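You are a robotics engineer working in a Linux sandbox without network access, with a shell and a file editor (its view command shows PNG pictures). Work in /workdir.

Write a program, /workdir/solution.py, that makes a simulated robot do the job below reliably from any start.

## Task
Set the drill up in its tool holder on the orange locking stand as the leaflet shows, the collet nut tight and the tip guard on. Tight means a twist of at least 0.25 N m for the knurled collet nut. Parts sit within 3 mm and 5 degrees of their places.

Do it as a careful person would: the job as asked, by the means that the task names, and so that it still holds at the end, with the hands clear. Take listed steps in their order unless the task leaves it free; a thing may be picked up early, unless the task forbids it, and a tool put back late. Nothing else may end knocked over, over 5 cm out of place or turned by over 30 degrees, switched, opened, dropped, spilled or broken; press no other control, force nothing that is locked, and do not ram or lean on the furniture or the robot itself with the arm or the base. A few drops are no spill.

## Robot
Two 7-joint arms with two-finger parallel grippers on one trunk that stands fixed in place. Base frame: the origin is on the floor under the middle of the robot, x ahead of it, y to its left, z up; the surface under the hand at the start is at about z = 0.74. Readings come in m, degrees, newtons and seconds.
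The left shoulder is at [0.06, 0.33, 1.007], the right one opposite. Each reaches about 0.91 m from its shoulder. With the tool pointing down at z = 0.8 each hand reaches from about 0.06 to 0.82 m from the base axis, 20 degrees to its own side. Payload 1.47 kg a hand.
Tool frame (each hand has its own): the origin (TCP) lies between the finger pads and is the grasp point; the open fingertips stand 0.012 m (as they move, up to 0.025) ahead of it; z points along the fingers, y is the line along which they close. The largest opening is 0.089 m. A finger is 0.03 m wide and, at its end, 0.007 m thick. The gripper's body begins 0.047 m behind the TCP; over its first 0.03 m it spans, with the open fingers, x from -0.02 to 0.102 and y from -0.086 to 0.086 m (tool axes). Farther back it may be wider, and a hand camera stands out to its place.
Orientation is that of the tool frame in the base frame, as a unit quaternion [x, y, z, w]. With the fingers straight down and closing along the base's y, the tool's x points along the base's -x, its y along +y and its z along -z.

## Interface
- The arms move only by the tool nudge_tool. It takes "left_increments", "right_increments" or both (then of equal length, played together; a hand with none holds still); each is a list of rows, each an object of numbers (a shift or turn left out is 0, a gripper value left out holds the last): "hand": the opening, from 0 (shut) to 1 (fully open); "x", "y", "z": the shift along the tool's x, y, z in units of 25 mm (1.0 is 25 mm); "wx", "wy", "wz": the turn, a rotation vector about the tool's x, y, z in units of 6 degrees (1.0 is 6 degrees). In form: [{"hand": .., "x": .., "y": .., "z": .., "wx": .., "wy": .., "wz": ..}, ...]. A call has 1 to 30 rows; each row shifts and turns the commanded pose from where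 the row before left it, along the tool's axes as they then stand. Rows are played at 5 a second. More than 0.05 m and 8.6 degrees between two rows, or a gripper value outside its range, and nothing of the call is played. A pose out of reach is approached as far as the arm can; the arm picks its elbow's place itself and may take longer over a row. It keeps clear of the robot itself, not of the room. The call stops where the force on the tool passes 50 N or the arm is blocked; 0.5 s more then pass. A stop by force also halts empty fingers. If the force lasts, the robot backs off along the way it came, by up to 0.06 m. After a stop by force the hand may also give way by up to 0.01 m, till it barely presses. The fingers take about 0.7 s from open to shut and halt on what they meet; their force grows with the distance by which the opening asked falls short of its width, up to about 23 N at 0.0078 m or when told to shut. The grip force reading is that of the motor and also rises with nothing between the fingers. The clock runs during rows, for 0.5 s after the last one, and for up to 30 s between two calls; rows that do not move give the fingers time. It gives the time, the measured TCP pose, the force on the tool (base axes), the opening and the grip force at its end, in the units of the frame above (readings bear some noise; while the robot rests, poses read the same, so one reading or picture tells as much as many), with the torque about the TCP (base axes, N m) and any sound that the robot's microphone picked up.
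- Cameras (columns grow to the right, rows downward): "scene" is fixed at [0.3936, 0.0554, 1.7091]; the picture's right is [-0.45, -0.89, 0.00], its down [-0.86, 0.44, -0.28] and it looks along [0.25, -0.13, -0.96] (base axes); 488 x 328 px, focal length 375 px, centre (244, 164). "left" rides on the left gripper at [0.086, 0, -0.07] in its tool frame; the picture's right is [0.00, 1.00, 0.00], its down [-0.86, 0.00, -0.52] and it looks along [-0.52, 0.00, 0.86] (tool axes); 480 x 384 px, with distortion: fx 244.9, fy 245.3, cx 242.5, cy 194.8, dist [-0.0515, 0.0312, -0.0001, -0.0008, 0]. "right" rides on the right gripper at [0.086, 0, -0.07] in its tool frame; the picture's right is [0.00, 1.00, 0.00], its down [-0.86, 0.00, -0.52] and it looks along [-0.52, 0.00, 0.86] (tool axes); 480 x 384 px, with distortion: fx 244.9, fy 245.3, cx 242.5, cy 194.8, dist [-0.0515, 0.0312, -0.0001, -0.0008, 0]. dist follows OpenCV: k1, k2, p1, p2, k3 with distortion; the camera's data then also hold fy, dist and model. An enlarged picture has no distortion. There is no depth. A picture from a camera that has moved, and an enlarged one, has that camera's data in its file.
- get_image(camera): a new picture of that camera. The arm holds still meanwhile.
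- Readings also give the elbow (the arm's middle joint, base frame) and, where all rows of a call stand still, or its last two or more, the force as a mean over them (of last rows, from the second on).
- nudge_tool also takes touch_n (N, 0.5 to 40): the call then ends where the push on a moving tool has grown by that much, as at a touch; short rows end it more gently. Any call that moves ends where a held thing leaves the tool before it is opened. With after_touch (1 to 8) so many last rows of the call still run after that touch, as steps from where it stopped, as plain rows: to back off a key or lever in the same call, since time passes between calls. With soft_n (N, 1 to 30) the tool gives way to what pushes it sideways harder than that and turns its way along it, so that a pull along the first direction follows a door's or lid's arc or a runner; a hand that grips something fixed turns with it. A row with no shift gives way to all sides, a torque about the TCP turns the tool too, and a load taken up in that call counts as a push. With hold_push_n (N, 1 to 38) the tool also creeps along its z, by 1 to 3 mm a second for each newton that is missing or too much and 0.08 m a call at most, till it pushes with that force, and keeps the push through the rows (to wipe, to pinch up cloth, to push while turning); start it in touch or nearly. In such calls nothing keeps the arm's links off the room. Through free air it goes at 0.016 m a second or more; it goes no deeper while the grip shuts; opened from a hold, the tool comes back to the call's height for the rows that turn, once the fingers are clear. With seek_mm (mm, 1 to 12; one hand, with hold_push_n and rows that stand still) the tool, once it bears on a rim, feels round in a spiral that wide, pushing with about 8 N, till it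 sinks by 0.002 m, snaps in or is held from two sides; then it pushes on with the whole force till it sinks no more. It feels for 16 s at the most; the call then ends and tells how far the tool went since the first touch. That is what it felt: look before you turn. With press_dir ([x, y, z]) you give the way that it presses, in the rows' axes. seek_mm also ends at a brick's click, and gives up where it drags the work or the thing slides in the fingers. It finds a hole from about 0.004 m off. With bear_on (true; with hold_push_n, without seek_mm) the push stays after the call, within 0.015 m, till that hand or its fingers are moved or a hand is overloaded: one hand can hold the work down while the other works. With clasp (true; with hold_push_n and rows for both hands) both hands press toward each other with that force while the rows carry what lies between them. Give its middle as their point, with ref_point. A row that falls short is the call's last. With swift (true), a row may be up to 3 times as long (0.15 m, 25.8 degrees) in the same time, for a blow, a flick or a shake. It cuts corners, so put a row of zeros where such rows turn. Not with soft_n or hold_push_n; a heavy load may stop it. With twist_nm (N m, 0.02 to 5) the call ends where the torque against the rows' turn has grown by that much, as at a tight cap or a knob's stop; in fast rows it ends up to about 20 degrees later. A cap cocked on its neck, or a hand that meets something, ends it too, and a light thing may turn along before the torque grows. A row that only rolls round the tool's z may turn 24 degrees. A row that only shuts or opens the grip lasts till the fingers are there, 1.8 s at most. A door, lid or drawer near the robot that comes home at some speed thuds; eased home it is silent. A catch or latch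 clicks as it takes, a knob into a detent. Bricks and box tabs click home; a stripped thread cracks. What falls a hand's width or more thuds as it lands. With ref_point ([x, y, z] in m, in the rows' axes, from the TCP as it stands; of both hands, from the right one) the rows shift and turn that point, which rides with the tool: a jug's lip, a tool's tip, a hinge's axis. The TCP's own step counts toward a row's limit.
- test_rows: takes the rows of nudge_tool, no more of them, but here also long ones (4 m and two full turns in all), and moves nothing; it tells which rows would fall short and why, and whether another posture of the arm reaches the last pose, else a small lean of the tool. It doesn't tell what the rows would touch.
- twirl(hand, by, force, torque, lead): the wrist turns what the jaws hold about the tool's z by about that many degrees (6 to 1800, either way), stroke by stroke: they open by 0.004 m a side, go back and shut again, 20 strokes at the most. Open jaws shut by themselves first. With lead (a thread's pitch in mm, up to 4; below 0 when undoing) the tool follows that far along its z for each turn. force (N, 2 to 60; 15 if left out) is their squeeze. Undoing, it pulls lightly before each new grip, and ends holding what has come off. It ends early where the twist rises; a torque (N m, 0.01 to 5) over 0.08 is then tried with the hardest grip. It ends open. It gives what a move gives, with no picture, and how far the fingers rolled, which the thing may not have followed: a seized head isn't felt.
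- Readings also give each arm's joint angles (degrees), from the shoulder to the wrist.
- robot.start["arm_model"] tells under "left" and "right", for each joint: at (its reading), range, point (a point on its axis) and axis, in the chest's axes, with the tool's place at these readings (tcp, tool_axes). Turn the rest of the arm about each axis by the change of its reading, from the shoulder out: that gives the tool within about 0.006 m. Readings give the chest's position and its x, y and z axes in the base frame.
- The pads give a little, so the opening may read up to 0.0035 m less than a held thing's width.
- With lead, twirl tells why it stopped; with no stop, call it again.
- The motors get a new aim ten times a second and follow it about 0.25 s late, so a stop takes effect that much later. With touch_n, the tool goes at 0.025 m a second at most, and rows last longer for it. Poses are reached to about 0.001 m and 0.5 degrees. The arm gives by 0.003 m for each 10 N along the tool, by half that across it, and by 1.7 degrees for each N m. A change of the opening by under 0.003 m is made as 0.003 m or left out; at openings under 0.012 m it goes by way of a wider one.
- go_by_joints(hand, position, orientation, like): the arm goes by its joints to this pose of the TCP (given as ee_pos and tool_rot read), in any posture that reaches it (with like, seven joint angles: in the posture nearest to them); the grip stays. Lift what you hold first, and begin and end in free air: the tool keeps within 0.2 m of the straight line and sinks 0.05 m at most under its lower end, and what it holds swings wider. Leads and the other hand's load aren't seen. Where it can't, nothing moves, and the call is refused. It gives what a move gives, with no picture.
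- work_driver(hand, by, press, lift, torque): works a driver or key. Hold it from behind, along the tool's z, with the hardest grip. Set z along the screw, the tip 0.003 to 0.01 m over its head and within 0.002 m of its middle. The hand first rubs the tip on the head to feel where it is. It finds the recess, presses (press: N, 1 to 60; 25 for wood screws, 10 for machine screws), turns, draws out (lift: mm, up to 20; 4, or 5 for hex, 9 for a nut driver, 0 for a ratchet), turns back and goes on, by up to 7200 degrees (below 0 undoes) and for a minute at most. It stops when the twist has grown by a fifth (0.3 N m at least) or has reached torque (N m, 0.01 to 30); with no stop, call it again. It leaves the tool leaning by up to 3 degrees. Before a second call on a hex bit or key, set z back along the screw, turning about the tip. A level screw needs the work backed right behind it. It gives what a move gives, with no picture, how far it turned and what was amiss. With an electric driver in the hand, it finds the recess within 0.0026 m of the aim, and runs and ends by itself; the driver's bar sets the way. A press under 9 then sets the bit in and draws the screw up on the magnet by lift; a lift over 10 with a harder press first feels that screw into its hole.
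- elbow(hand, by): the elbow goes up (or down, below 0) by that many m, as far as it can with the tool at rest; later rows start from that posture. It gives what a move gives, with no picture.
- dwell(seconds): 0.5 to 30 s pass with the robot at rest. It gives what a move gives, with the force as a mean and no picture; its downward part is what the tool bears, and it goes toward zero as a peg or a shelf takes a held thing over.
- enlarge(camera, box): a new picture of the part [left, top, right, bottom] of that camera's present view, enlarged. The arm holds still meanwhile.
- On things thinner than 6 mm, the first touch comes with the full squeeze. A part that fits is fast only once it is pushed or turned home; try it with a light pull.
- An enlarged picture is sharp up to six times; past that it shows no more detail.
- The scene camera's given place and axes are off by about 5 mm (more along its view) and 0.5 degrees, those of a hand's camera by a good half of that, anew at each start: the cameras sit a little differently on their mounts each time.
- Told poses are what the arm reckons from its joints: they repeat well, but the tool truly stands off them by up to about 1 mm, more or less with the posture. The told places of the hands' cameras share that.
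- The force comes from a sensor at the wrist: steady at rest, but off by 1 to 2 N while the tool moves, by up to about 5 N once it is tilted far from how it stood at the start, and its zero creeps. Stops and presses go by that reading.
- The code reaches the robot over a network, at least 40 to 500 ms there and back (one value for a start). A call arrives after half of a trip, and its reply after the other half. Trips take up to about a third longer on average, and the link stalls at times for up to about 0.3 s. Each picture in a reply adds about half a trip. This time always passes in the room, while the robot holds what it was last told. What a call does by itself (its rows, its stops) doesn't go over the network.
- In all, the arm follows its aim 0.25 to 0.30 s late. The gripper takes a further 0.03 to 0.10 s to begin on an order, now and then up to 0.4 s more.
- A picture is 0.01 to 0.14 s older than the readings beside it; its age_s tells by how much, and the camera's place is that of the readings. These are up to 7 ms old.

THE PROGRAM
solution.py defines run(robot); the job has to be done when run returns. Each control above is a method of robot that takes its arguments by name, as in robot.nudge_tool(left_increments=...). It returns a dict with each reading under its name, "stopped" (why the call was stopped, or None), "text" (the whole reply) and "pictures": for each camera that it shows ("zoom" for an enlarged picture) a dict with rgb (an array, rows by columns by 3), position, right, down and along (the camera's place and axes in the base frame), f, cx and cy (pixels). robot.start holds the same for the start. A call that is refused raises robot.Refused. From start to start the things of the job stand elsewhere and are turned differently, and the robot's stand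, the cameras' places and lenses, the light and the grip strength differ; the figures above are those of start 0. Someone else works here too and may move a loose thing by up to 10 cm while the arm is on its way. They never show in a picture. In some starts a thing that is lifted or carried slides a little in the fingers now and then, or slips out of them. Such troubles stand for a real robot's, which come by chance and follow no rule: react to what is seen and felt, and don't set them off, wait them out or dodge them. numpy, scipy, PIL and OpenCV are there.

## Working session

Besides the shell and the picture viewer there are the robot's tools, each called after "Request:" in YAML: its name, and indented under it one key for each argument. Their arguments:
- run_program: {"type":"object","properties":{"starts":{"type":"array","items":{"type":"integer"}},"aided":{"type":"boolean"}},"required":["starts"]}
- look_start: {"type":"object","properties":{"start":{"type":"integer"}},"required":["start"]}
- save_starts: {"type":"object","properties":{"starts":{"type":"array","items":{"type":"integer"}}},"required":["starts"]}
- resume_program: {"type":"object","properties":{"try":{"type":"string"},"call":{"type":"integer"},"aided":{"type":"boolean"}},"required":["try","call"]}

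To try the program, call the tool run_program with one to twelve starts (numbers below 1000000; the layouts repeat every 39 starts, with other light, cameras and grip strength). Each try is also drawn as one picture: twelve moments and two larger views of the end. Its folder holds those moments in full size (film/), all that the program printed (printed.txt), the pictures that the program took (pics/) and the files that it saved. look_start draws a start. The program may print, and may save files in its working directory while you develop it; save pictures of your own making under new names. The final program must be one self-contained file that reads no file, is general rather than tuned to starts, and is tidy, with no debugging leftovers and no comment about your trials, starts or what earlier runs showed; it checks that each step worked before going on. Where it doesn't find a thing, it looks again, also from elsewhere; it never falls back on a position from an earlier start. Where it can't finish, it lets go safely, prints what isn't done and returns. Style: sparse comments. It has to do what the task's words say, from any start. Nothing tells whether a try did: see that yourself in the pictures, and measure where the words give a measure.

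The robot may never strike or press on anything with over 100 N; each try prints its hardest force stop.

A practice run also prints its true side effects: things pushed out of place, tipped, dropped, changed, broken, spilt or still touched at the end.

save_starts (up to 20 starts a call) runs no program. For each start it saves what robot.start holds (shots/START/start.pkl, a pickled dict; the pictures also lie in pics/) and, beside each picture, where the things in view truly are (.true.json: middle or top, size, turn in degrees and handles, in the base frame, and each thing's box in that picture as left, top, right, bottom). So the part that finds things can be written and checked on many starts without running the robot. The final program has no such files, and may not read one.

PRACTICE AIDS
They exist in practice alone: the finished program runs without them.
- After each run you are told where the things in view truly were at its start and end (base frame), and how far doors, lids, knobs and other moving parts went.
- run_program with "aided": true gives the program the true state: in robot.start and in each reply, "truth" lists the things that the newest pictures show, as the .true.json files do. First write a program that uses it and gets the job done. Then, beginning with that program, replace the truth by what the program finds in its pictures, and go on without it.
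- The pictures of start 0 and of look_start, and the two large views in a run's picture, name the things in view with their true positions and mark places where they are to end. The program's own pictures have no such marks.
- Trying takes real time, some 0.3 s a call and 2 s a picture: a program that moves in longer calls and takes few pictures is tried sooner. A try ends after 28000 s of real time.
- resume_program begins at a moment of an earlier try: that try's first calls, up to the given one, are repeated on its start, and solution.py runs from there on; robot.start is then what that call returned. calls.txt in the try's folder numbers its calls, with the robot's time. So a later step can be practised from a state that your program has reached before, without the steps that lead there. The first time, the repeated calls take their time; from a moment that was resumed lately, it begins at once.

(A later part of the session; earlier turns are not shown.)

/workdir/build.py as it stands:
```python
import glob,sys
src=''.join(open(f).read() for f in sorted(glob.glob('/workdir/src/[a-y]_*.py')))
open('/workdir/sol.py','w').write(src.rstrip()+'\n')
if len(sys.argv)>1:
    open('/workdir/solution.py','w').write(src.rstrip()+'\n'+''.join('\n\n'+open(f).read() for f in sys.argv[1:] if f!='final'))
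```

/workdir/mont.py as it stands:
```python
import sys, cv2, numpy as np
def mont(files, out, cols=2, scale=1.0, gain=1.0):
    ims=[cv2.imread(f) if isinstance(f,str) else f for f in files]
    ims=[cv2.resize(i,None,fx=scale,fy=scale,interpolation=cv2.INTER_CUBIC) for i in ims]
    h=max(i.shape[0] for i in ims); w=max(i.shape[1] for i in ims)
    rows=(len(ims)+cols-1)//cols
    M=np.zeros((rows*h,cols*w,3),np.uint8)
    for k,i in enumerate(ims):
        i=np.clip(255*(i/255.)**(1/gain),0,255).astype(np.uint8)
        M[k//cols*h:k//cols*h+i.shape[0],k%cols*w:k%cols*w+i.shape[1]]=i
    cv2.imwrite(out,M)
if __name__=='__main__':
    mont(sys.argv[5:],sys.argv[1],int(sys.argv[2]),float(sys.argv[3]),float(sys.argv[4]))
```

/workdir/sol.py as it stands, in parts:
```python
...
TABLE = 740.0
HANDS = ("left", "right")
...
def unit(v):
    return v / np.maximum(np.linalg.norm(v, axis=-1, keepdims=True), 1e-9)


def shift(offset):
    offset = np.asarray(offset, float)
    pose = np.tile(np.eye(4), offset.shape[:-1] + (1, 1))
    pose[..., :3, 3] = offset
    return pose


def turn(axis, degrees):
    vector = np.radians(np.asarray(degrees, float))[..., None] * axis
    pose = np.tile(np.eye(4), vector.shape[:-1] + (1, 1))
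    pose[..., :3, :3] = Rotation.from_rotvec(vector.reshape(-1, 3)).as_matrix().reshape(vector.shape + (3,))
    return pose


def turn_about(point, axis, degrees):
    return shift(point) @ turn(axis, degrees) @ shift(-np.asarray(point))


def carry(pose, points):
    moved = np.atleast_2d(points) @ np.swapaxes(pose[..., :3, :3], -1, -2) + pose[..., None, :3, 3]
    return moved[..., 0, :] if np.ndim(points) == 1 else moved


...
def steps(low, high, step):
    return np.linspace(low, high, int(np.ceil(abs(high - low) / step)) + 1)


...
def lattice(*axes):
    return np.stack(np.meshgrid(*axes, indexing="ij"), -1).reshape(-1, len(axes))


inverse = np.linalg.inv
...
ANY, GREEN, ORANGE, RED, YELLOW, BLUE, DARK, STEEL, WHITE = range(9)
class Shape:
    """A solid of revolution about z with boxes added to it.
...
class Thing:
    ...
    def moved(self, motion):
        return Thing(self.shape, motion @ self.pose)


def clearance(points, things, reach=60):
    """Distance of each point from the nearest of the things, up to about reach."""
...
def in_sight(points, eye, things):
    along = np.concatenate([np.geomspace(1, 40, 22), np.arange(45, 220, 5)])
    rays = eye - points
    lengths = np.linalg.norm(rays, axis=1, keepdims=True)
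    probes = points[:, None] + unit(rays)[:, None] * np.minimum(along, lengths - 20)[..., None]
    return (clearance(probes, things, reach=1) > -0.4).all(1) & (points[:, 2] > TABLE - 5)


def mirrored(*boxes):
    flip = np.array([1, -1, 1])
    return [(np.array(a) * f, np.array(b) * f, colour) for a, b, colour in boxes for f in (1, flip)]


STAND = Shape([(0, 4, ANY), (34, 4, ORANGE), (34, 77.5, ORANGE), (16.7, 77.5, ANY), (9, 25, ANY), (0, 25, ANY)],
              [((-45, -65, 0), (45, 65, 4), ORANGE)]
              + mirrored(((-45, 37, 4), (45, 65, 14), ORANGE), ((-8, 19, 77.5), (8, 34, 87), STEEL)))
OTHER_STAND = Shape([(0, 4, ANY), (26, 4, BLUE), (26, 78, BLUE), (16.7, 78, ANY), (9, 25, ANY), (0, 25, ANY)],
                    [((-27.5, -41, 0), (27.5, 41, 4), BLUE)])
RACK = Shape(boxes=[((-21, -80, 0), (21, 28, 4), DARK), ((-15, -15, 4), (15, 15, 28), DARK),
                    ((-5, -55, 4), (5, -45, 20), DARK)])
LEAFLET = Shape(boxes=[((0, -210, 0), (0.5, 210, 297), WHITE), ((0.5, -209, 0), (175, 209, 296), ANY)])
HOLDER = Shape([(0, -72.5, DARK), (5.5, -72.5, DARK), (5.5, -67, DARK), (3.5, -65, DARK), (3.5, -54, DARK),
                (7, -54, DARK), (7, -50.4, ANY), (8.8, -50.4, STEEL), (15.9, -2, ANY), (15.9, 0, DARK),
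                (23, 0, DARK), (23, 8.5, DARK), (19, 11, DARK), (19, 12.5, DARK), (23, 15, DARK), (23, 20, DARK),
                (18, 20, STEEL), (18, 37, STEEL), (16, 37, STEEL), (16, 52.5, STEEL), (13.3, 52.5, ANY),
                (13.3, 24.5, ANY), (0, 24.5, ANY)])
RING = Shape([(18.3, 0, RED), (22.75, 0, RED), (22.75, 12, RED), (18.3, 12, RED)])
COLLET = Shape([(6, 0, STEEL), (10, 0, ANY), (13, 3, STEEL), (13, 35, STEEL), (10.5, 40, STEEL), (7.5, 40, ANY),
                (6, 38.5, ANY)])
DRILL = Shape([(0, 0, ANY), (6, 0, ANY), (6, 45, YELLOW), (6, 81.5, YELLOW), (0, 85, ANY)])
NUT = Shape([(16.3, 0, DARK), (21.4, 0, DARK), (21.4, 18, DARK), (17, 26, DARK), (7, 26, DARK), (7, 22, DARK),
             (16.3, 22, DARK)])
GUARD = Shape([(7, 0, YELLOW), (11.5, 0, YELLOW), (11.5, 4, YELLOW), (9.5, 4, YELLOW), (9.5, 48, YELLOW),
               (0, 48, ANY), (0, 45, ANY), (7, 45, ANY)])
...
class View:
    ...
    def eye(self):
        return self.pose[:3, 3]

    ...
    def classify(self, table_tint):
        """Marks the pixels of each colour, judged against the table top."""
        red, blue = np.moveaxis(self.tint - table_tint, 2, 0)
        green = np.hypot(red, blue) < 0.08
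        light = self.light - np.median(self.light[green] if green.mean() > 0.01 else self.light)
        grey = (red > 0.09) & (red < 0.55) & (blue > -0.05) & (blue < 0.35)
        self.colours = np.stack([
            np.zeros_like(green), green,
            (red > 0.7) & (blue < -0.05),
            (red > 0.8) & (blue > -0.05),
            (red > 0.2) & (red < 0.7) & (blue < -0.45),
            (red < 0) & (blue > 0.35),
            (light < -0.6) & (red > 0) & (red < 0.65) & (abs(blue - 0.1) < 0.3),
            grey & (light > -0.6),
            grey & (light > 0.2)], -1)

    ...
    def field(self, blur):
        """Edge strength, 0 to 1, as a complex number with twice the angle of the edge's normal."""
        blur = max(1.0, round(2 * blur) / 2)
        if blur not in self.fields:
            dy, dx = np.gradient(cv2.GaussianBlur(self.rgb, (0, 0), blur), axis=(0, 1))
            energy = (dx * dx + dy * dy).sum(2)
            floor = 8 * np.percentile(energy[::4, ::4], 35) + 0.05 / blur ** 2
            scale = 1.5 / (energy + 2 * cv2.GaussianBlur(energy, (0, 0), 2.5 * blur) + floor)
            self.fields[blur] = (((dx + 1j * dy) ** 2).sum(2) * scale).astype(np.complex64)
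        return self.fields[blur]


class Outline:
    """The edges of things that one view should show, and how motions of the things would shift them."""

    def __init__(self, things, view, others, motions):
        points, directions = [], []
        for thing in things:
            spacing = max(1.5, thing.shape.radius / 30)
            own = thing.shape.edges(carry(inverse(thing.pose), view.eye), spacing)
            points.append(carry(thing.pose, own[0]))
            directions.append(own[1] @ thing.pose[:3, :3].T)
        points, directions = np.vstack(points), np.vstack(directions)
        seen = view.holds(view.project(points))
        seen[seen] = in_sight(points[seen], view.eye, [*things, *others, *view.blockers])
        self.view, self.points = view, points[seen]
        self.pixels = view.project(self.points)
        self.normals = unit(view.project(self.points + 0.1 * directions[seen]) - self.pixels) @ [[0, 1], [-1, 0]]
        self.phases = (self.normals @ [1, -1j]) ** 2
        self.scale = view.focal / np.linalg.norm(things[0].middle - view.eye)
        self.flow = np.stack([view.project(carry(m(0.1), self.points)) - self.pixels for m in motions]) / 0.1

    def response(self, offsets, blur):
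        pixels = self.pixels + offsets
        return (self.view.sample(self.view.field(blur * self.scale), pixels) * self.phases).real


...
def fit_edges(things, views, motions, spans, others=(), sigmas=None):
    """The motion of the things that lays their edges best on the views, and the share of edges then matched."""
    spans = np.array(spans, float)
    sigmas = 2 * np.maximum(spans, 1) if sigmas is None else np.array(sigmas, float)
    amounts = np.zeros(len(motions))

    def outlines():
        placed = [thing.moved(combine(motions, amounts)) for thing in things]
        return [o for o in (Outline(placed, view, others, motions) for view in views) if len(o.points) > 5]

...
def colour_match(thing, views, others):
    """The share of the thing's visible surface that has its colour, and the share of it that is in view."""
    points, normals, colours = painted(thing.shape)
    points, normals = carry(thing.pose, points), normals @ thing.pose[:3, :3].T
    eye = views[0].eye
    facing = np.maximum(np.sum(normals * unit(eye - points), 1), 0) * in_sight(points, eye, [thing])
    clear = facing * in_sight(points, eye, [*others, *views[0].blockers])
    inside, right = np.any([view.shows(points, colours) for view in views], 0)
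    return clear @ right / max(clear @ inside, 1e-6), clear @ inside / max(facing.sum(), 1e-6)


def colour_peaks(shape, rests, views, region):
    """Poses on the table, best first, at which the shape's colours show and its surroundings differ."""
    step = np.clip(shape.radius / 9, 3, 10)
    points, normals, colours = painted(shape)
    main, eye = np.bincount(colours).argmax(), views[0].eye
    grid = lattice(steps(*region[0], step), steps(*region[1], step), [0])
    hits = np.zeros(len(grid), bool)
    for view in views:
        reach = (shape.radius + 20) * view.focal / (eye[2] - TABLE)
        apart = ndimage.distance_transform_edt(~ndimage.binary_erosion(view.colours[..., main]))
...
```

```bash
cd /workdir && cat > src/c_vision.py <<'EOF'
# ---------------------------------------------------------------- vision

def mosaic(tiles):
    """One evenly exposed picture from overlapping enlargements of the same view."""
    focal = tiles[0]["f"]
    spans = [(np.array([(0, 0), t["rgb"].shape[1::-1]]) - (t["cx"], t["cy"])) * focal / t["f"] for t in tiles]
    low, high = np.min(spans, (0, 1)), np.max(spans, (0, 1))
    size = tuple(int(n) for n in high - low)
    whole, filled = np.zeros(size[::-1] + (3,), np.float32), np.zeros(size[::-1], bool)
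    for tile, span in zip(tiles, spans):
        scale = focal / tile["f"]
        warp = np.c_[scale * np.eye(2), span[0] - low + (scale - 1) / 2]
        part = cv2.warpAffine(tile["rgb"].astype(np.float32), warp, size, borderMode=cv2.BORDER_REPLICATE)
        covered = cv2.warpAffine(np.ones(tile["rgb"].shape[:2], np.float32), warp, size) > 0.5
        shared = covered & filled
        if shared.any():
            part *= np.median((whole[shared].sum(1) + 3) / (part[shared].sum(1) + 3))
        whole[covered & ~filled] = part[covered & ~filled]
        filled |= covered
    nearest = ndimage.distance_transform_edt(~filled, return_distances=False, return_indices=True)
    return dict(tiles[0], rgb=whole[tuple(nearest)], cx=-low[0], cy=-low[1])


def table_tint(rgb):
    logs = np.log(cv2.blur(rgb.astype(np.float32), (5, 5))[::4, ::4].reshape(-1, 3) + 3)
    red, blue = (logs[:, ::2] - logs[:, 1:2]).T
    green = (red < -0.08) & (blue < 0.03) & (blue > -0.5)
    return np.array([np.median(red[green]), np.median(blue[green])])


class View:
    """An undistorted picture, its camera's pose (x right, y down) and the fingers that stand before it."""

    def __init__(self, picture, pose, tint, blockers=()):
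        self.rgb = picture["rgb"].astype(np.float32)
        self.focal = picture["f"]
        self.centre = np.array([picture["cx"], picture["cy"]]) - 0.5
        self.size = np.array(self.rgb.shape[1::-1])
        self.pose, self.eye, self.blockers = pose, pose[:3, 3], list(blockers)
        self.colours = self._classify(tint)
        self.fields = {}

    def _classify(self, tint):
        """Marks the pixels of each colour, judged against the table top."""
        logs = np.log(cv2.GaussianBlur(self.rgb, (0, 0), 1) + 3)
        red, blue = np.moveaxis(logs[..., ::2] - logs[..., 1:2] - tint, 2, 0)
        green, light = np.hypot(red, blue) < 0.08, logs.mean(2)
        light -= np.median(light[green] if green.mean() > 0.01 else light)
        grey = (red > 0.09) & (red < 0.55) & (blue > -0.05) & (blue < 0.35)
        free = np.ones(green.shape, np.uint8)
        for thing in self.blockers:
            for low, high, _ in thing.shape.boxes:
                corners = self.project(carry(thing.pose, lattice(*zip(low, high))))
                cv2.fillConvexPoly(free, cv2.convexHull(corners.astype(np.int32)), 0)
        classes = {ANY: free > 0, GREEN: green,
                   ORANGE: (red > 0.7) & (blue < -0.05),
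                   RED: (red > 0.8) & (blue > -0.05),
                   YELLOW: (red > 0.2) & (red < 0.7) & (blue < -0.45),
                   BLUE: (red < 0) & (blue > 0.35),
                   DARK: (light < -0.6) & (red > 0) & (red < 0.65) & (abs(blue - 0.1) < 0.3),
                   STEEL: grey & (light > -0.6),
                   WHITE: grey & (light > 0.2)}
        return np.stack([classes[colour] & classes[ANY] for colour in sorted(classes)], -1)

    def project(self, points):
        local = (points - self.eye) @ self.pose[:3, :3]
        return self.centre + self.focal * local[..., :2] / np.maximum(local[..., 2:], 1)

    def holds(self, pixels):
        return ((pixels > 1) & (pixels < self.size - 2)).all(-1)

    def index(self, pixels):
        index = np.clip(pixels + 0.5, 0, self.size - 1).astype(int)
        return index[..., 1], index[..., 0]

    def shows(self, points, colours):
        """Which points lie in the free part of the picture, and which of those have the colour given."""
        pixels = self.project(points)
        row, column = self.index(pixels)
        inside = self.holds(pixels) & self.colours[row, column, ANY]
        return inside, inside & self.colours[row, column, colours]

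    def field(self, blur):
        """Edge strength, 0 to 1, as a complex number with twice the angle of the edge's normal."""
        blur = max(1.0, round(2 * blur) / 2)
        if blur not in self.fields:
            dy, dx = np.gradient(cv2.GaussianBlur(self.rgb, (0, 0), blur), axis=(0, 1))
            energy = (dx * dx + dy * dy).sum(2)
            floor = 8 * np.percentile(energy[::4, ::4], 35) + 0.05 / blur ** 2
            scale = 1.5 / (energy + 2 * cv2.GaussianBlur(energy, (0, 0), 2.5 * blur) + floor)
            self.fields[blur] = (((dx + 1j * dy) ** 2).sum(2) * scale).astype(np.complex64)
        return self.fields[blur]


class Outline:
    """The edges of things that one view should show, and how motions of the things would shift them."""

    def __init__(self, things, view, others, motions):
        points, directions = [], []
        for thing in things:
            spacing = max(1.5, thing.shape.radius / 40)
            own = thing.shape.edges(carry(inverse(thing.pose), view.eye), spacing)
            points.append(carry(thing.pose, own[0]))
            directions.append(own[1] @ thing.pose[:3, :3].T)
        points, directions = np.vstack(points), np.vstack(directions)
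        seen = view.holds(view.project(points))
        seen[seen] = in_sight(points[seen], view.eye, [*things, *others, *view.blockers])
        self.view, self.points = view, points[seen]
        self.pixels = view.project(self.points)
        self.normals = unit(view.project(self.points + 0.1 * directions[seen]) - self.pixels) @ [[0, 1], [-1, 0]]
        self.phases = (self.normals @ [1, -1j]) ** 2
        self.scale = view.focal / np.linalg.norm(things[0].middle - view.eye)
        self.flow = np.stack([view.project(carry(m(0.1), self.points)) - self.pixels for m in motions]) / 0.1
        self.slopes = np.sum(self.flow * self.normals, -1) / self.scale

    def response(self, offsets, blur):
        return (self.view.field(blur * self.scale)[self.view.index(self.pixels + offsets)] * self.phases).real


def slide(axis):
    return lambda amount: shift(axis * amount)


def swing(point, axis):
    return lambda amount: turn_about(point, axis, amount)


def combine(motions, amounts):
    return np.linalg.multi_dot([np.eye(4)] + [motion(amount) for motion, amount in zip(motions, amounts)])


def fit_edges(things, views, motions, spans, others=(), sigmas=None):
    """The motion of the things that lays their edges best on the views, and the share of edges then matched."""
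    spans = np.array(spans, float)
    sigmas = 2 * np.maximum(spans, 1) if sigmas is None else np.array(sigmas, float)
    amounts = np.zeros(len(motions))

    def outlines():
        placed = [thing.moved(combine(motions, amounts)) for thing in things]
        return [o for o in (Outline(placed, view, others, motions) for view in views) if len(o.points) > 5]

    found = outlines()
    if not found:
        return np.eye(4), 0.0
    travels = 2 * spans * np.sqrt(np.mean(np.hstack([o.slopes for o in found]) ** 2, 1))
    step = max(0.6, (np.prod(np.maximum(travels, 1)) / 3000) ** (1 / max(1, np.count_nonzero(spans))))
    tries = lattice(*[np.linspace(-s, s, 2 * int(t / step / 2 + 0.5) + 1) if t > step else [0]
                      for s, t in zip(spans, travels)])
    scores = sum(np.concatenate([o.response(np.tensordot(chunk, o.flow, 1), step).sum(1)
                                 for chunk in np.array_split(tries, 1 + len(tries) // 500)]) for o in found)
    amounts = tries[np.argmax(scores / sum(len(o.points) for o in found) - 0.01 * np.sum((tries / sigmas) ** 2, 1))]

    offsets = steps(-3, 3, 0.1)[:, None]
    for window in (1.2 * step, 0.5):
        found = outlines()
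        if not found:
            return np.eye(4), 0.0
        slopes = np.hstack([o.slopes for o in found]).T
        strength = np.hstack([o.response(offsets[..., None] * o.normals * o.scale, window / 2) for o in found])
        change = np.zeros(len(motions))
        for _ in range(12):
            pull = np.maximum(strength, 0) ** 3 * np.exp(-0.5 * ((offsets - slopes @ change) / window) ** 2)
            weights = pull.sum(0) / (pull.sum(0) + 1)
            targets = (pull * offsets).sum(0) / (pull.sum(0) + 1e-9)
            change = np.linalg.solve(slopes.T * weights @ slopes + np.diag(sigmas ** -2),
                                     slopes.T @ (weights * targets) - amounts / sigmas ** 2)
        amounts = amounts + change
    near = np.abs(offsets - slopes @ change) < 0.35
    return combine(motions, amounts), float(np.mean(np.where(near, strength, -1).max(0).clip(-0.3, 1)))


def painted(shape):
    points, normals, colours = shape.skin(shape.radius / 12)
    return points[colours != ANY], normals[colours != ANY], colours[colours != ANY]


def colour_match(thing, view, others):
    """The share of the thing's visible surface that has its colour, and the share of it that is in view."""
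    points, normals, colours = painted(thing.shape)
    points, normals = carry(thing.pose, points), normals @ thing.pose[:3, :3].T
    facing = np.maximum(np.sum(normals * unit(view.eye - points), 1), 0) * in_sight(points, view.eye, [thing])
    clear = facing * in_sight(points, view.eye, others)
    inside, right = view.shows(points, colours)
    return clear @ right / max(clear @ inside, 1e-6), clear @ inside / max(facing.sum(), 1e-6)


def colour_peaks(shape, rests, view, region):
    """Poses on the table, best first, at which the shape's colours show and its surroundings differ."""
    step = np.clip(shape.radius / 12, 3, 10)
    points, normals, colours = painted(shape)
    main, shuffle = np.bincount(colours).argmax(), np.random.default_rng(0).permutation
    grid = lattice(steps(*region[0], step), steps(*region[1], step), [0])
    apart = ndimage.distance_transform_edt(~ndimage.binary_erosion(view.colours[..., main]))
    reach = (shape.radius + 20) * view.focal / (view.eye[2] - TABLE)
    grid, peaks = grid[apart[view.index(view.project(grid + TABLE * Z))] < reach], []
    for rest in rests if len(grid) else ():
        thing, skin, facing = Thing(shape, rest), carry(rest, points), normals @ rest[:3, :3].T
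        upper = shuffle(np.flatnonzero((facing[:, 2] > -0.2) & in_sight(skin + facing, skin + 500 * Z, [thing])))
        halo = (skin[::3, None] + 2 * step * turn(Z, np.arange(0, 360, 45))[:, :3, 0]).reshape(-1, 3)
        halo[:, 2] = TABLE
        halo = shuffle(halo[clearance(halo[:, None] + steps(0, 90, 6)[:, None] * Z, [thing]).min(1) > step])[:40]
        cells = grid
        for count, keep in ((16, 3000), (100, 300)):
            spots = cells[:, None] + skin[upper[:count]]
            weights = np.maximum(np.sum(facing[upper[:count]] * unit(view.eye - cells - thing.middle)[:, None], -1), 0)
            inside, right = view.shows(spots, colours[upper[:count]])
            scores = (weights * right).sum(1) / ((weights * inside).sum(1) + 0.05 * weights.sum(1) + 1e-6)
            around, same = view.shows(cells[:, None] + halo[:count // 2], main)
            scores -= 0.7 * (same.sum(1) + 1) / (around.sum(1) + 2)
            best = np.argsort(-scores)[:keep]
            cells, scores = cells[best], scores[best]
        peaks += [(score, shift(cell) @ rest) for score, cell in zip(scores, cells) if score > 0.1]
    return [pose for _, pose in sorted(peaks, key=lambda peak: -peak[0])[:1500]]


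def refine(thing, view, others, span):
    """The thing moved along the table to where the view shows it, and how sure that is."""
    motions, spans = [slide(X), slide(Y)], [span, span]
    if abs(thing.pose[2, 2]) < 0.99 or thing.shape.boxes:
        motions.append(swing(thing.middle, Z))
        spans.append(np.degrees(span / thing.shape.radius) + 2)
    motion, edges = fit_edges([thing], [view], motions, spans, others)
    thing = thing.moved(motion)
    colour, visible = colour_match(thing, view, others)
    return thing, max(edges, 0) * min(1.0, colour / 0.6) * min(1.0, visible / 0.6) ** 0.5


def search(shape, rests, view, others, region, tries=5):
    """The likeliest place of a shape in the view, and how sure that is."""
    best, tried = (None, 0.0), []
    skin = shape.skin(shape.radius / 5)[0]
    for pose in colour_peaks(shape, rests, view, region):
        points = carry(pose, skin)
        if any(np.linalg.norm(points - old, axis=1).mean() < shape.radius / 4 for old in tried):
            continue
        if clearance(points, others).min() < -10 or not in_sight(points, view.eye, others).any():
            continue
        tried.append(points)
        found = refine(Thing(shape, pose), view, others, max(7, shape.radius / 8))
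        best = max(best, found, key=lambda candidate: candidate[1])
        if len(tried) == tries:
            break
    return best


EOF
python3 build.py
cat > tl.py <<'EOF'
from sol import *
import sys,json,glob,pickle,time
from mont import mont
np.set_printoptions(precision=2,suppress=True,linewidth=170)
def load(f): return pickle.load(open(f,'rb'))
CP=np.array([86.2,0,-69.8])
def tip(w): return -30+np.sqrt(55**2-(w/2-9)**2)
def tool(s,h):
    T=shift(np.array(s[h+'_ee_pos'])*1e3);T[:3,:3]=Rotation.from_quat(s[h+'_tool_rot']).as_matrix();return T
def pads_(w,a=14.65,L=37.5,r=3):
    t=tip(w);ph=np.radians(np.arange(0,91,30))
    q=np.c_[a-r+r*np.cos(ph),L/2-r+r*np.sin(ph)]
    o=np.vstack([q,q[::-1]*[-1,1],-q,q[::-1]*[1,-1],q[:1]])
    return Shape(marks=[[(x,s*w/2,t-L/2+z) for x,z in o] for s in(-1,1)])
def fingers_(w):
    t=tip(w)
    return Shape(boxes=mirrored(((-15.5,w/2,t-39),(15.5,w/2+7,t),DARK),((-8.5,w/2,t-46),(8.5,w/2+13.5,t-9),DARK),((-15,w/2,t-60),(15,w/2+17,t-40),DARK)))
def mkview(p,h,tint,cp=CP,blockers=()):
    T=tool(p['state'],h);C=shift(carry(T,cp));C[:3,:3]=Rotation.from_matrix(np.c_[p['right'],p['down'],p['along']]).as_matrix()
    return View(p,C,tint,blockers)
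def draw(view,things,others=(),scale=2,gamma=1.5):
    im=cv2.resize((255*np.clip(view.rgb[...,::-1]/255,0,1)**(1/gamma)).astype('u1'),None,fx=scale,fy=scale,interpolation=cv2.INTER_CUBIC)
    o=Outline(things,view,others,[slide(X)])
    for u,v in (o.pixels+.5)*scale-.5: cv2.circle(im,(int(round(u)),int(round(v))),1 if scale>1 else 0,(0,255,255),-1)
    return im
SH={'holder':HOLDER,'ring':RING,'collet':COLLET,'bit':DRILL,'guard':GUARD,'nut':NUT}
def truth(n):
    t=json.load(open(glob.glob(f'shots/{n}/pics/*scene*.true.json')[0]));out={}
    for x in t['things']:
        k=x['name'].split()[-1];c=np.array(x['centre'])*1e3
        if k=='holder': out[k]=Thing(HOLDER,shift([c[0],c[1],761.5])@turn(Z,x['yaw'])@turn(Y,90)@turn(Z,90)@shift([0,0,10]))
        elif k in SH: out[k]=Thing(SH[k],shift([c[0],c[1],744 if k=='bit' else 740]))
    d=out['bit'].pose[:3,3]*[1,1,0]+[0,0,740]
    out['rack']=Thing(RACK,shift(d));out['stand']=Thing(STAND,shift(d+[-60,175,0]));out['blue']=Thing(OTHER_STAND,shift(d+[-60,345,0]))
    return out
def calview(n,h):
    p=mosaic([load(f'runs/010_start{n}/sv_{h}_{i}{j}.pkl') for j in range(3) for i in range(2)])
    T=tool(p['state'],h);t=table_tint(p['rgb'])
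    M,q=fit_edges([Thing(pads_(88.8),T)],[mkview(p,h,t)],[slide(T[:3,i]) for i in range(3)],[9,9,9])
    return mkview(p,h,t,CP-(inverse(T)@M@T)[:3,3],[Thing(fingers_(88.8),T)])
NS=(0,1,2,3,4,5,6,7,9,10,11,12)
EOF
cat > t_search.py <<'EOF'
from tl import *
UP=[shift(TABLE*Z)]
def yawed(T,n,span=360): return [turn(Z,a)@T for a in np.arange(n)*span/n]
KINDS=[('leaflet',LEAFLET,[turn(Z,a)@UP[0]@turn(Y,27) for a in range(-45,46,5)]),('stand',STAND,yawed(UP[0],12,180)),('blue',OTHER_STAND,yawed(UP[0],6,180)),('rack',RACK,yawed(UP[0],24)),
 ('holder',HOLDER,yawed(shift(761.5*Z)@turn(Y,90),30)),('bit',DRILL,[shift(744*Z)]),('nut',NUT,UP),('ring',RING,UP),('guard',GUARD,UP),('collet',COLLET,UP)]
for n in map(int,sys.argv[1:]):
    tr=truth(n);V={h:calview(n,h) for h in HANDS};known=[]
    line=f'{n}'
    for k,sh,rests in KINDS:
        t0=time.time()
        r=[search(sh,rests,V[h],known,((280,950),(-560,560))) for h in HANDS]
        th,q=max(r,key=lambda x:x[1])
        if th: known.append(th)
        line+=f'\n  {k:8s} %.1fs '%(time.time()-t0)
        for t,q in r:
            if t is None: line+=' | none';continue
            line+=f' | {q:.2f} '+(str((t.middle-tr[k].middle)[:2].round(1)) if k in tr else str(t.pose[:2,3].round()))+' %.1f'%np.degrees(np.arctan2(*(t.pose[1::-1,2] if k=='holder' else t.pose[1::-1,0])))
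    print(line)
    mont([draw(V[h],known,scale=1)[:1000] for h in HANDS],f'v/det{n}.png',2)
EOF
export OMP_NUM_THREADS=1 OPENBLAS_NUM_THREADS=1; (python3 t_search.py 0 > v/o1.txt 2>&1 & python3 t_search.py 7 > v/o2.txt 2>&1; wait); cat v/o1.txt v/o2.txt
```

```text
0
  leaflet  9.1s  | 0.24 [866.  -1.] 3.6 | 0.20 [867. -27.] 3.3
  stand    7.3s  | 0.57 [-0.   0.3] -0.1 | 0.54 [ 0.1 -1. ] -0.4
  blue     2.0s  | 0.68 [-0.1 -0.1] -0.1 | none
  rack     10.5s  | 0.21 [-177.5   38.4] -171.7 | 0.43 [-2.4 -0.8] -0.5
  holder   12.4s  | 0.35 [1.5 1.1] 178.6 | 0.31 [ 0.2 -1.3] 178.7
  bit      0.6s  | 0.22 [-182.7  128. ] 0.0 | 0.48 [-0.7 -1. ] 0.0
  nut      1.4s  | 0.69 [0.1 1.1] 0.0 | 0.59 [-0.3 -0.3] 0.0
  ring     0.8s  | 0.77 [0.  0.1] 0.0 | none
  guard    0.9s  | 0.61 [0.7 1.4] 0.0 | 0.64 [ 0.6 -0.8] 0.0
  collet   1.8s  | 0.18 [-286.2  171.2] 0.0 | 0.17 [-293.5    1.1] 0.0
7
  leaflet  9.6s  | 0.48 [665. 301.] 20.3 | 0.34 [720. 150.] 20.0
  stand    7.9s  | 0.58 [1.7 1.6] 0.3 | 0.57 [-0.  -0.3] -0.2
  blue     2.5s  | 0.64 [0.6 1.3] 0.4 | none
  rack     13.5s  | 0.43 [1.9 4.2] 0.4 | 0.46 [-1.4  0.5] 0.1
  holder   11.8s  | 0.39 [3.3 2.8] -128.8 | 0.31 [0.2 0.4] -129.3
  bit      0.6s  | 0.21 [131.3 143.7] 0.0 | 0.23 [175.7 -14.1] 0.0
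  nut      1.4s  | 0.63 [1.1 1. ] 0.0 | 0.41 [ 128.  -214.8] 0.0
  ring     0.8s  | 0.72 [0.2 1.5] 0.0 | none
  guard    1.2s  | 0.52 [1.7 4. ] 0.0 | 0.55 [-1.3  0. ] 0.0
  collet   1.7s  | 0.14 [349.1   2.2] 0.0 | 0.26 [ 437.3 -431.7] 0.0
```

```bash
cd /workdir && python3 - <<'EOF'
s=open('src/c_vision.py').read()
old=s[s.index("def colour_peaks"):s.index("def refine")]
new='''def colour_peaks(shape, rest, spins, view, region):
    """Poses on the table, best first, at which the shape's colours show and its surroundings differ."""
    step = np.clip(shape.radius / 12, 3, 10)
    points, normals, colours = painted(shape)
    main, shuffle = np.bincount(colours).argmax(), np.random.default_rng(0).permutation
    thing, points, normals = Thing(shape, rest), carry(rest, points), normals @ rest[:3, :3].T
    upper = shuffle(np.flatnonzero((normals[:, 2] > -0.2) & in_sight(points + normals, points + 500 * Z, [thing])))
    halo = (points[::3, None] + 2 * step * turn(Z, np.arange(0, 360, 45))[:, :3, 0]).reshape(-1, 3)
    halo[:, 2] = TABLE
    halo = shuffle(halo[clearance(halo[:, None] + steps(0, 90, 6)[:, None] * Z, [thing]).min(1) > step])
    grid = lattice(steps(*region[0], step), steps(*region[1], step), [0])
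    apart = ndimage.distance_transform_edt(~ndimage.binary_erosion(view.colours[..., main]))
    reach = (shape.radius / 2 + 20) * view.focal / (view.eye[2] - TABLE)
    grid, peaks = grid[apart[view.index(view.project(grid + TABLE * Z))] < reach], []
    for spin in turn(Z, spins):
        cells = grid
        for count, keep in ((16, 1000), (160, 6000 // len(spins) // 4)):
            chosen = upper[:count]
            weights = np.maximum(unit(view.eye - cells - thing.middle) @ carry(spin, normals[chosen]).T, 0)
            inside, right = view.shows(cells[:, None] + carry(spin, points[chosen]), colours[chosen])
            scores = (weights * right).sum(1) / ((weights * inside).sum(1) + 0.3 * weights.sum(1) + 1e-6)
            around, same = view.shows(cells[:, None] + carry(spin, halo[:count]), main)
            scores -= (same.sum(1) + 0.5) / (around.sum(1) + 1)
            best = np.argsort(-scores)[:keep]
            cells, scores = cells[best], scores[best]
        peaks += [(score, shift(cell) @ spin @ rest) for score, cell in zip(scores, cells) if score > 0]
    return [pose for _, pose in sorted(peaks, key=lambda peak: -peak[0])]


'''
s=s.replace(old,new)
old=s[s.index("def search"):]
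new='''def search(shape, rest, spins, view, others, region):
    """The likeliest place of a shape in the view, and how sure that is."""
    best, tried = (None, 0.0), []
    skin = np.vstack([shape.middle, shape.skin(shape.radius / 5)[0]])
    for pose in colour_peaks(shape, rest, spins, view, region):
        points = carry(pose, skin)
        if any(np.linalg.norm(points - old, axis=1).mean() < shape.radius / 4 for old in tried):
            continue
        gaps = clearance(points, others)
        if gaps[0] < 0 or gaps.min() < -10 or not in_sight(points[::5], view.eye, others).any():
            continue
        tried.append(points)
        found = refine(Thing(shape, pose), view, others, max(7, shape.radius / 8))
        best = max(best, found, key=lambda candidate: candidate[1])
        if len(tried) * best[1] > 1 and best[1] > 0.28 or len(tried) == 12:
            break
    return best


'''
s=s.replace(old,new)
open('src/c_vision.py','w').write(s)
s=open('t_search.py').read()
s=s[:s.index('UP=')]+'''UP=shift(TABLE*Z)
KINDS=[('leaflet',LEAFLET,UP@turn(Y,27),range(-45,46,5)),('stand',STAND,UP,range(0,180,15)),('blue',OTHER_STAND,UP,range(0,180,30)),('rack',RACK,UP,range(0,360,15)),
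 ('holder',HOLDER,shift(761.5*Z)@turn(Y,90),range(0,360,12)),('nut',NUT,UP,[0]),('ring',RING,UP,[0]),('guard',GUARD,UP,[0]),('collet',COLLET,UP,[0])]
'''+s[s.index('for n in map'):].replace('sh,rests','sh,rest,sp').replace('(280,950)','(300,930)')
open('t_search.py','w').write(s)
EOF
python3 build.py; export OMP_NUM_THREADS=1 OPENBLAS_NUM_THREADS=1; (python3 -m cProfile -s tottime t_search.py 0 2>&1 | head -28 > v/o1.txt & python3 t_search.py 7 > v/o2.txt 2>&1; wait); cat v/o1.txt v/o2.txt
```

```text
0
  leaflet  6.9s  | 0.24 [866.   7.] 3.6 | 0.20 [867. -27.] 3.3
  stand    3.5s  | 0.57 [-0.   0.3] -0.1 | 0.54 [ 0.1 -1. ] -0.4
  blue     1.1s  | 0.68 [-0.1 -0.1] -0.1 | none
  rack     5.5s  | 0.22 [-188.8   42.2] 162.2 | 0.43 [-2.4 -0.8] -0.5
  holder   5.9s  | 0.36 [1.5 1.1] 178.6 | 0.31 [ 0.1 -1.3] 178.7
  nut      1.0s  | 0.69 [0.1 1.1] 0.0 | 0.59 [-0.3 -0.3] 0.0
  ring     1.6s  | 0.77 [0.  0.1] 0.0 | none
  guard    0.6s  | 0.61 [0.7 1.4] 0.0 | 0.64 [ 0.6 -0.8] 0.0
  collet   2.3s  | 0.20 [ 72.6 103.4] 0.0 | 0.48 [-0.3  0.2] 0.0
         2111881 function calls (2094399 primitive calls) in 32.486 seconds

   Ordered by: internal time

   ncalls  tottime  percall  cumtime  percall filename:lineno(function)
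    55953    5.331    0.000    5.331    0.000 {method 'reduce' of 'numpy.ufunc' objects}
      847    3.988    0.005   11.311    0.013 sol.py:300(shows)
     2382    3.864    0.002    3.864    0.002 sol.py:289(project)
       18    2.086    0.116   15.880    0.882 sol.py:411(colour_peaks)
     4260    1.614    0.000    1.614    0.000 _methods.py:98(_clip)
      844    1.360    0.002    4.555    0.005 sol.py:178(clearance)
       56    1.311    0.023    1.311    0.023 {GaussianBlur}
      645    1.142    0.002    6.661    0.010 sol.py:340(response)
      645    1.013    0.002    4.431    0.007 sol.py:307(field)
       20    0.964    0.048    0.964    0.048 {built-in method scipy.ndimage._nd_image.euclidean_feature_transform}
     1116    0.775    0.001    2.264    0.002 sol.py:293(holds)
       89    0.746    0.008   11.440    0.129 sol.py:356(fit_edges)
       26    0.678    0.026    0.682    0.026 _function_base_impl.py:994(gradient)
7
  leaflet  5.5s  | 0.66 [720. 151.] 20.3 | 0.34 [720. 150.] 20.0
  stand    3.8s  | 0.58 [1.7 1.6] 0.3 | 0.57 [-0.  -0.3] -0.2
  blue     1.3s  | 0.64 [0.6 1.3] 0.4 | none
  rack     6.5s  | 0.43 [1.9 4.2] 0.4 | 0.45 [-1.4  0.5] 0.1
  holder   9.6s  | 0.39 [3.3 2.8] -128.8 | 0.31 [0.2 0.4] -129.3
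  nut      1.2s  | 0.63 [1.1 1. ] 0.0 | 0.37 [ 128.1 -221.9] 0.0
  ring     0.4s  | 0.72 [0.2 1.5] 0.0 | none
  guard    0.7s  | 0.54 [1.7 4. ] 0.0 | 0.63 [-1.6 -0.1] 0.0
  collet   2.2s  | 0.25 [ 42.6 -20.3] 0.0 | 0.52 [-0.1  0.6] 0.0
```

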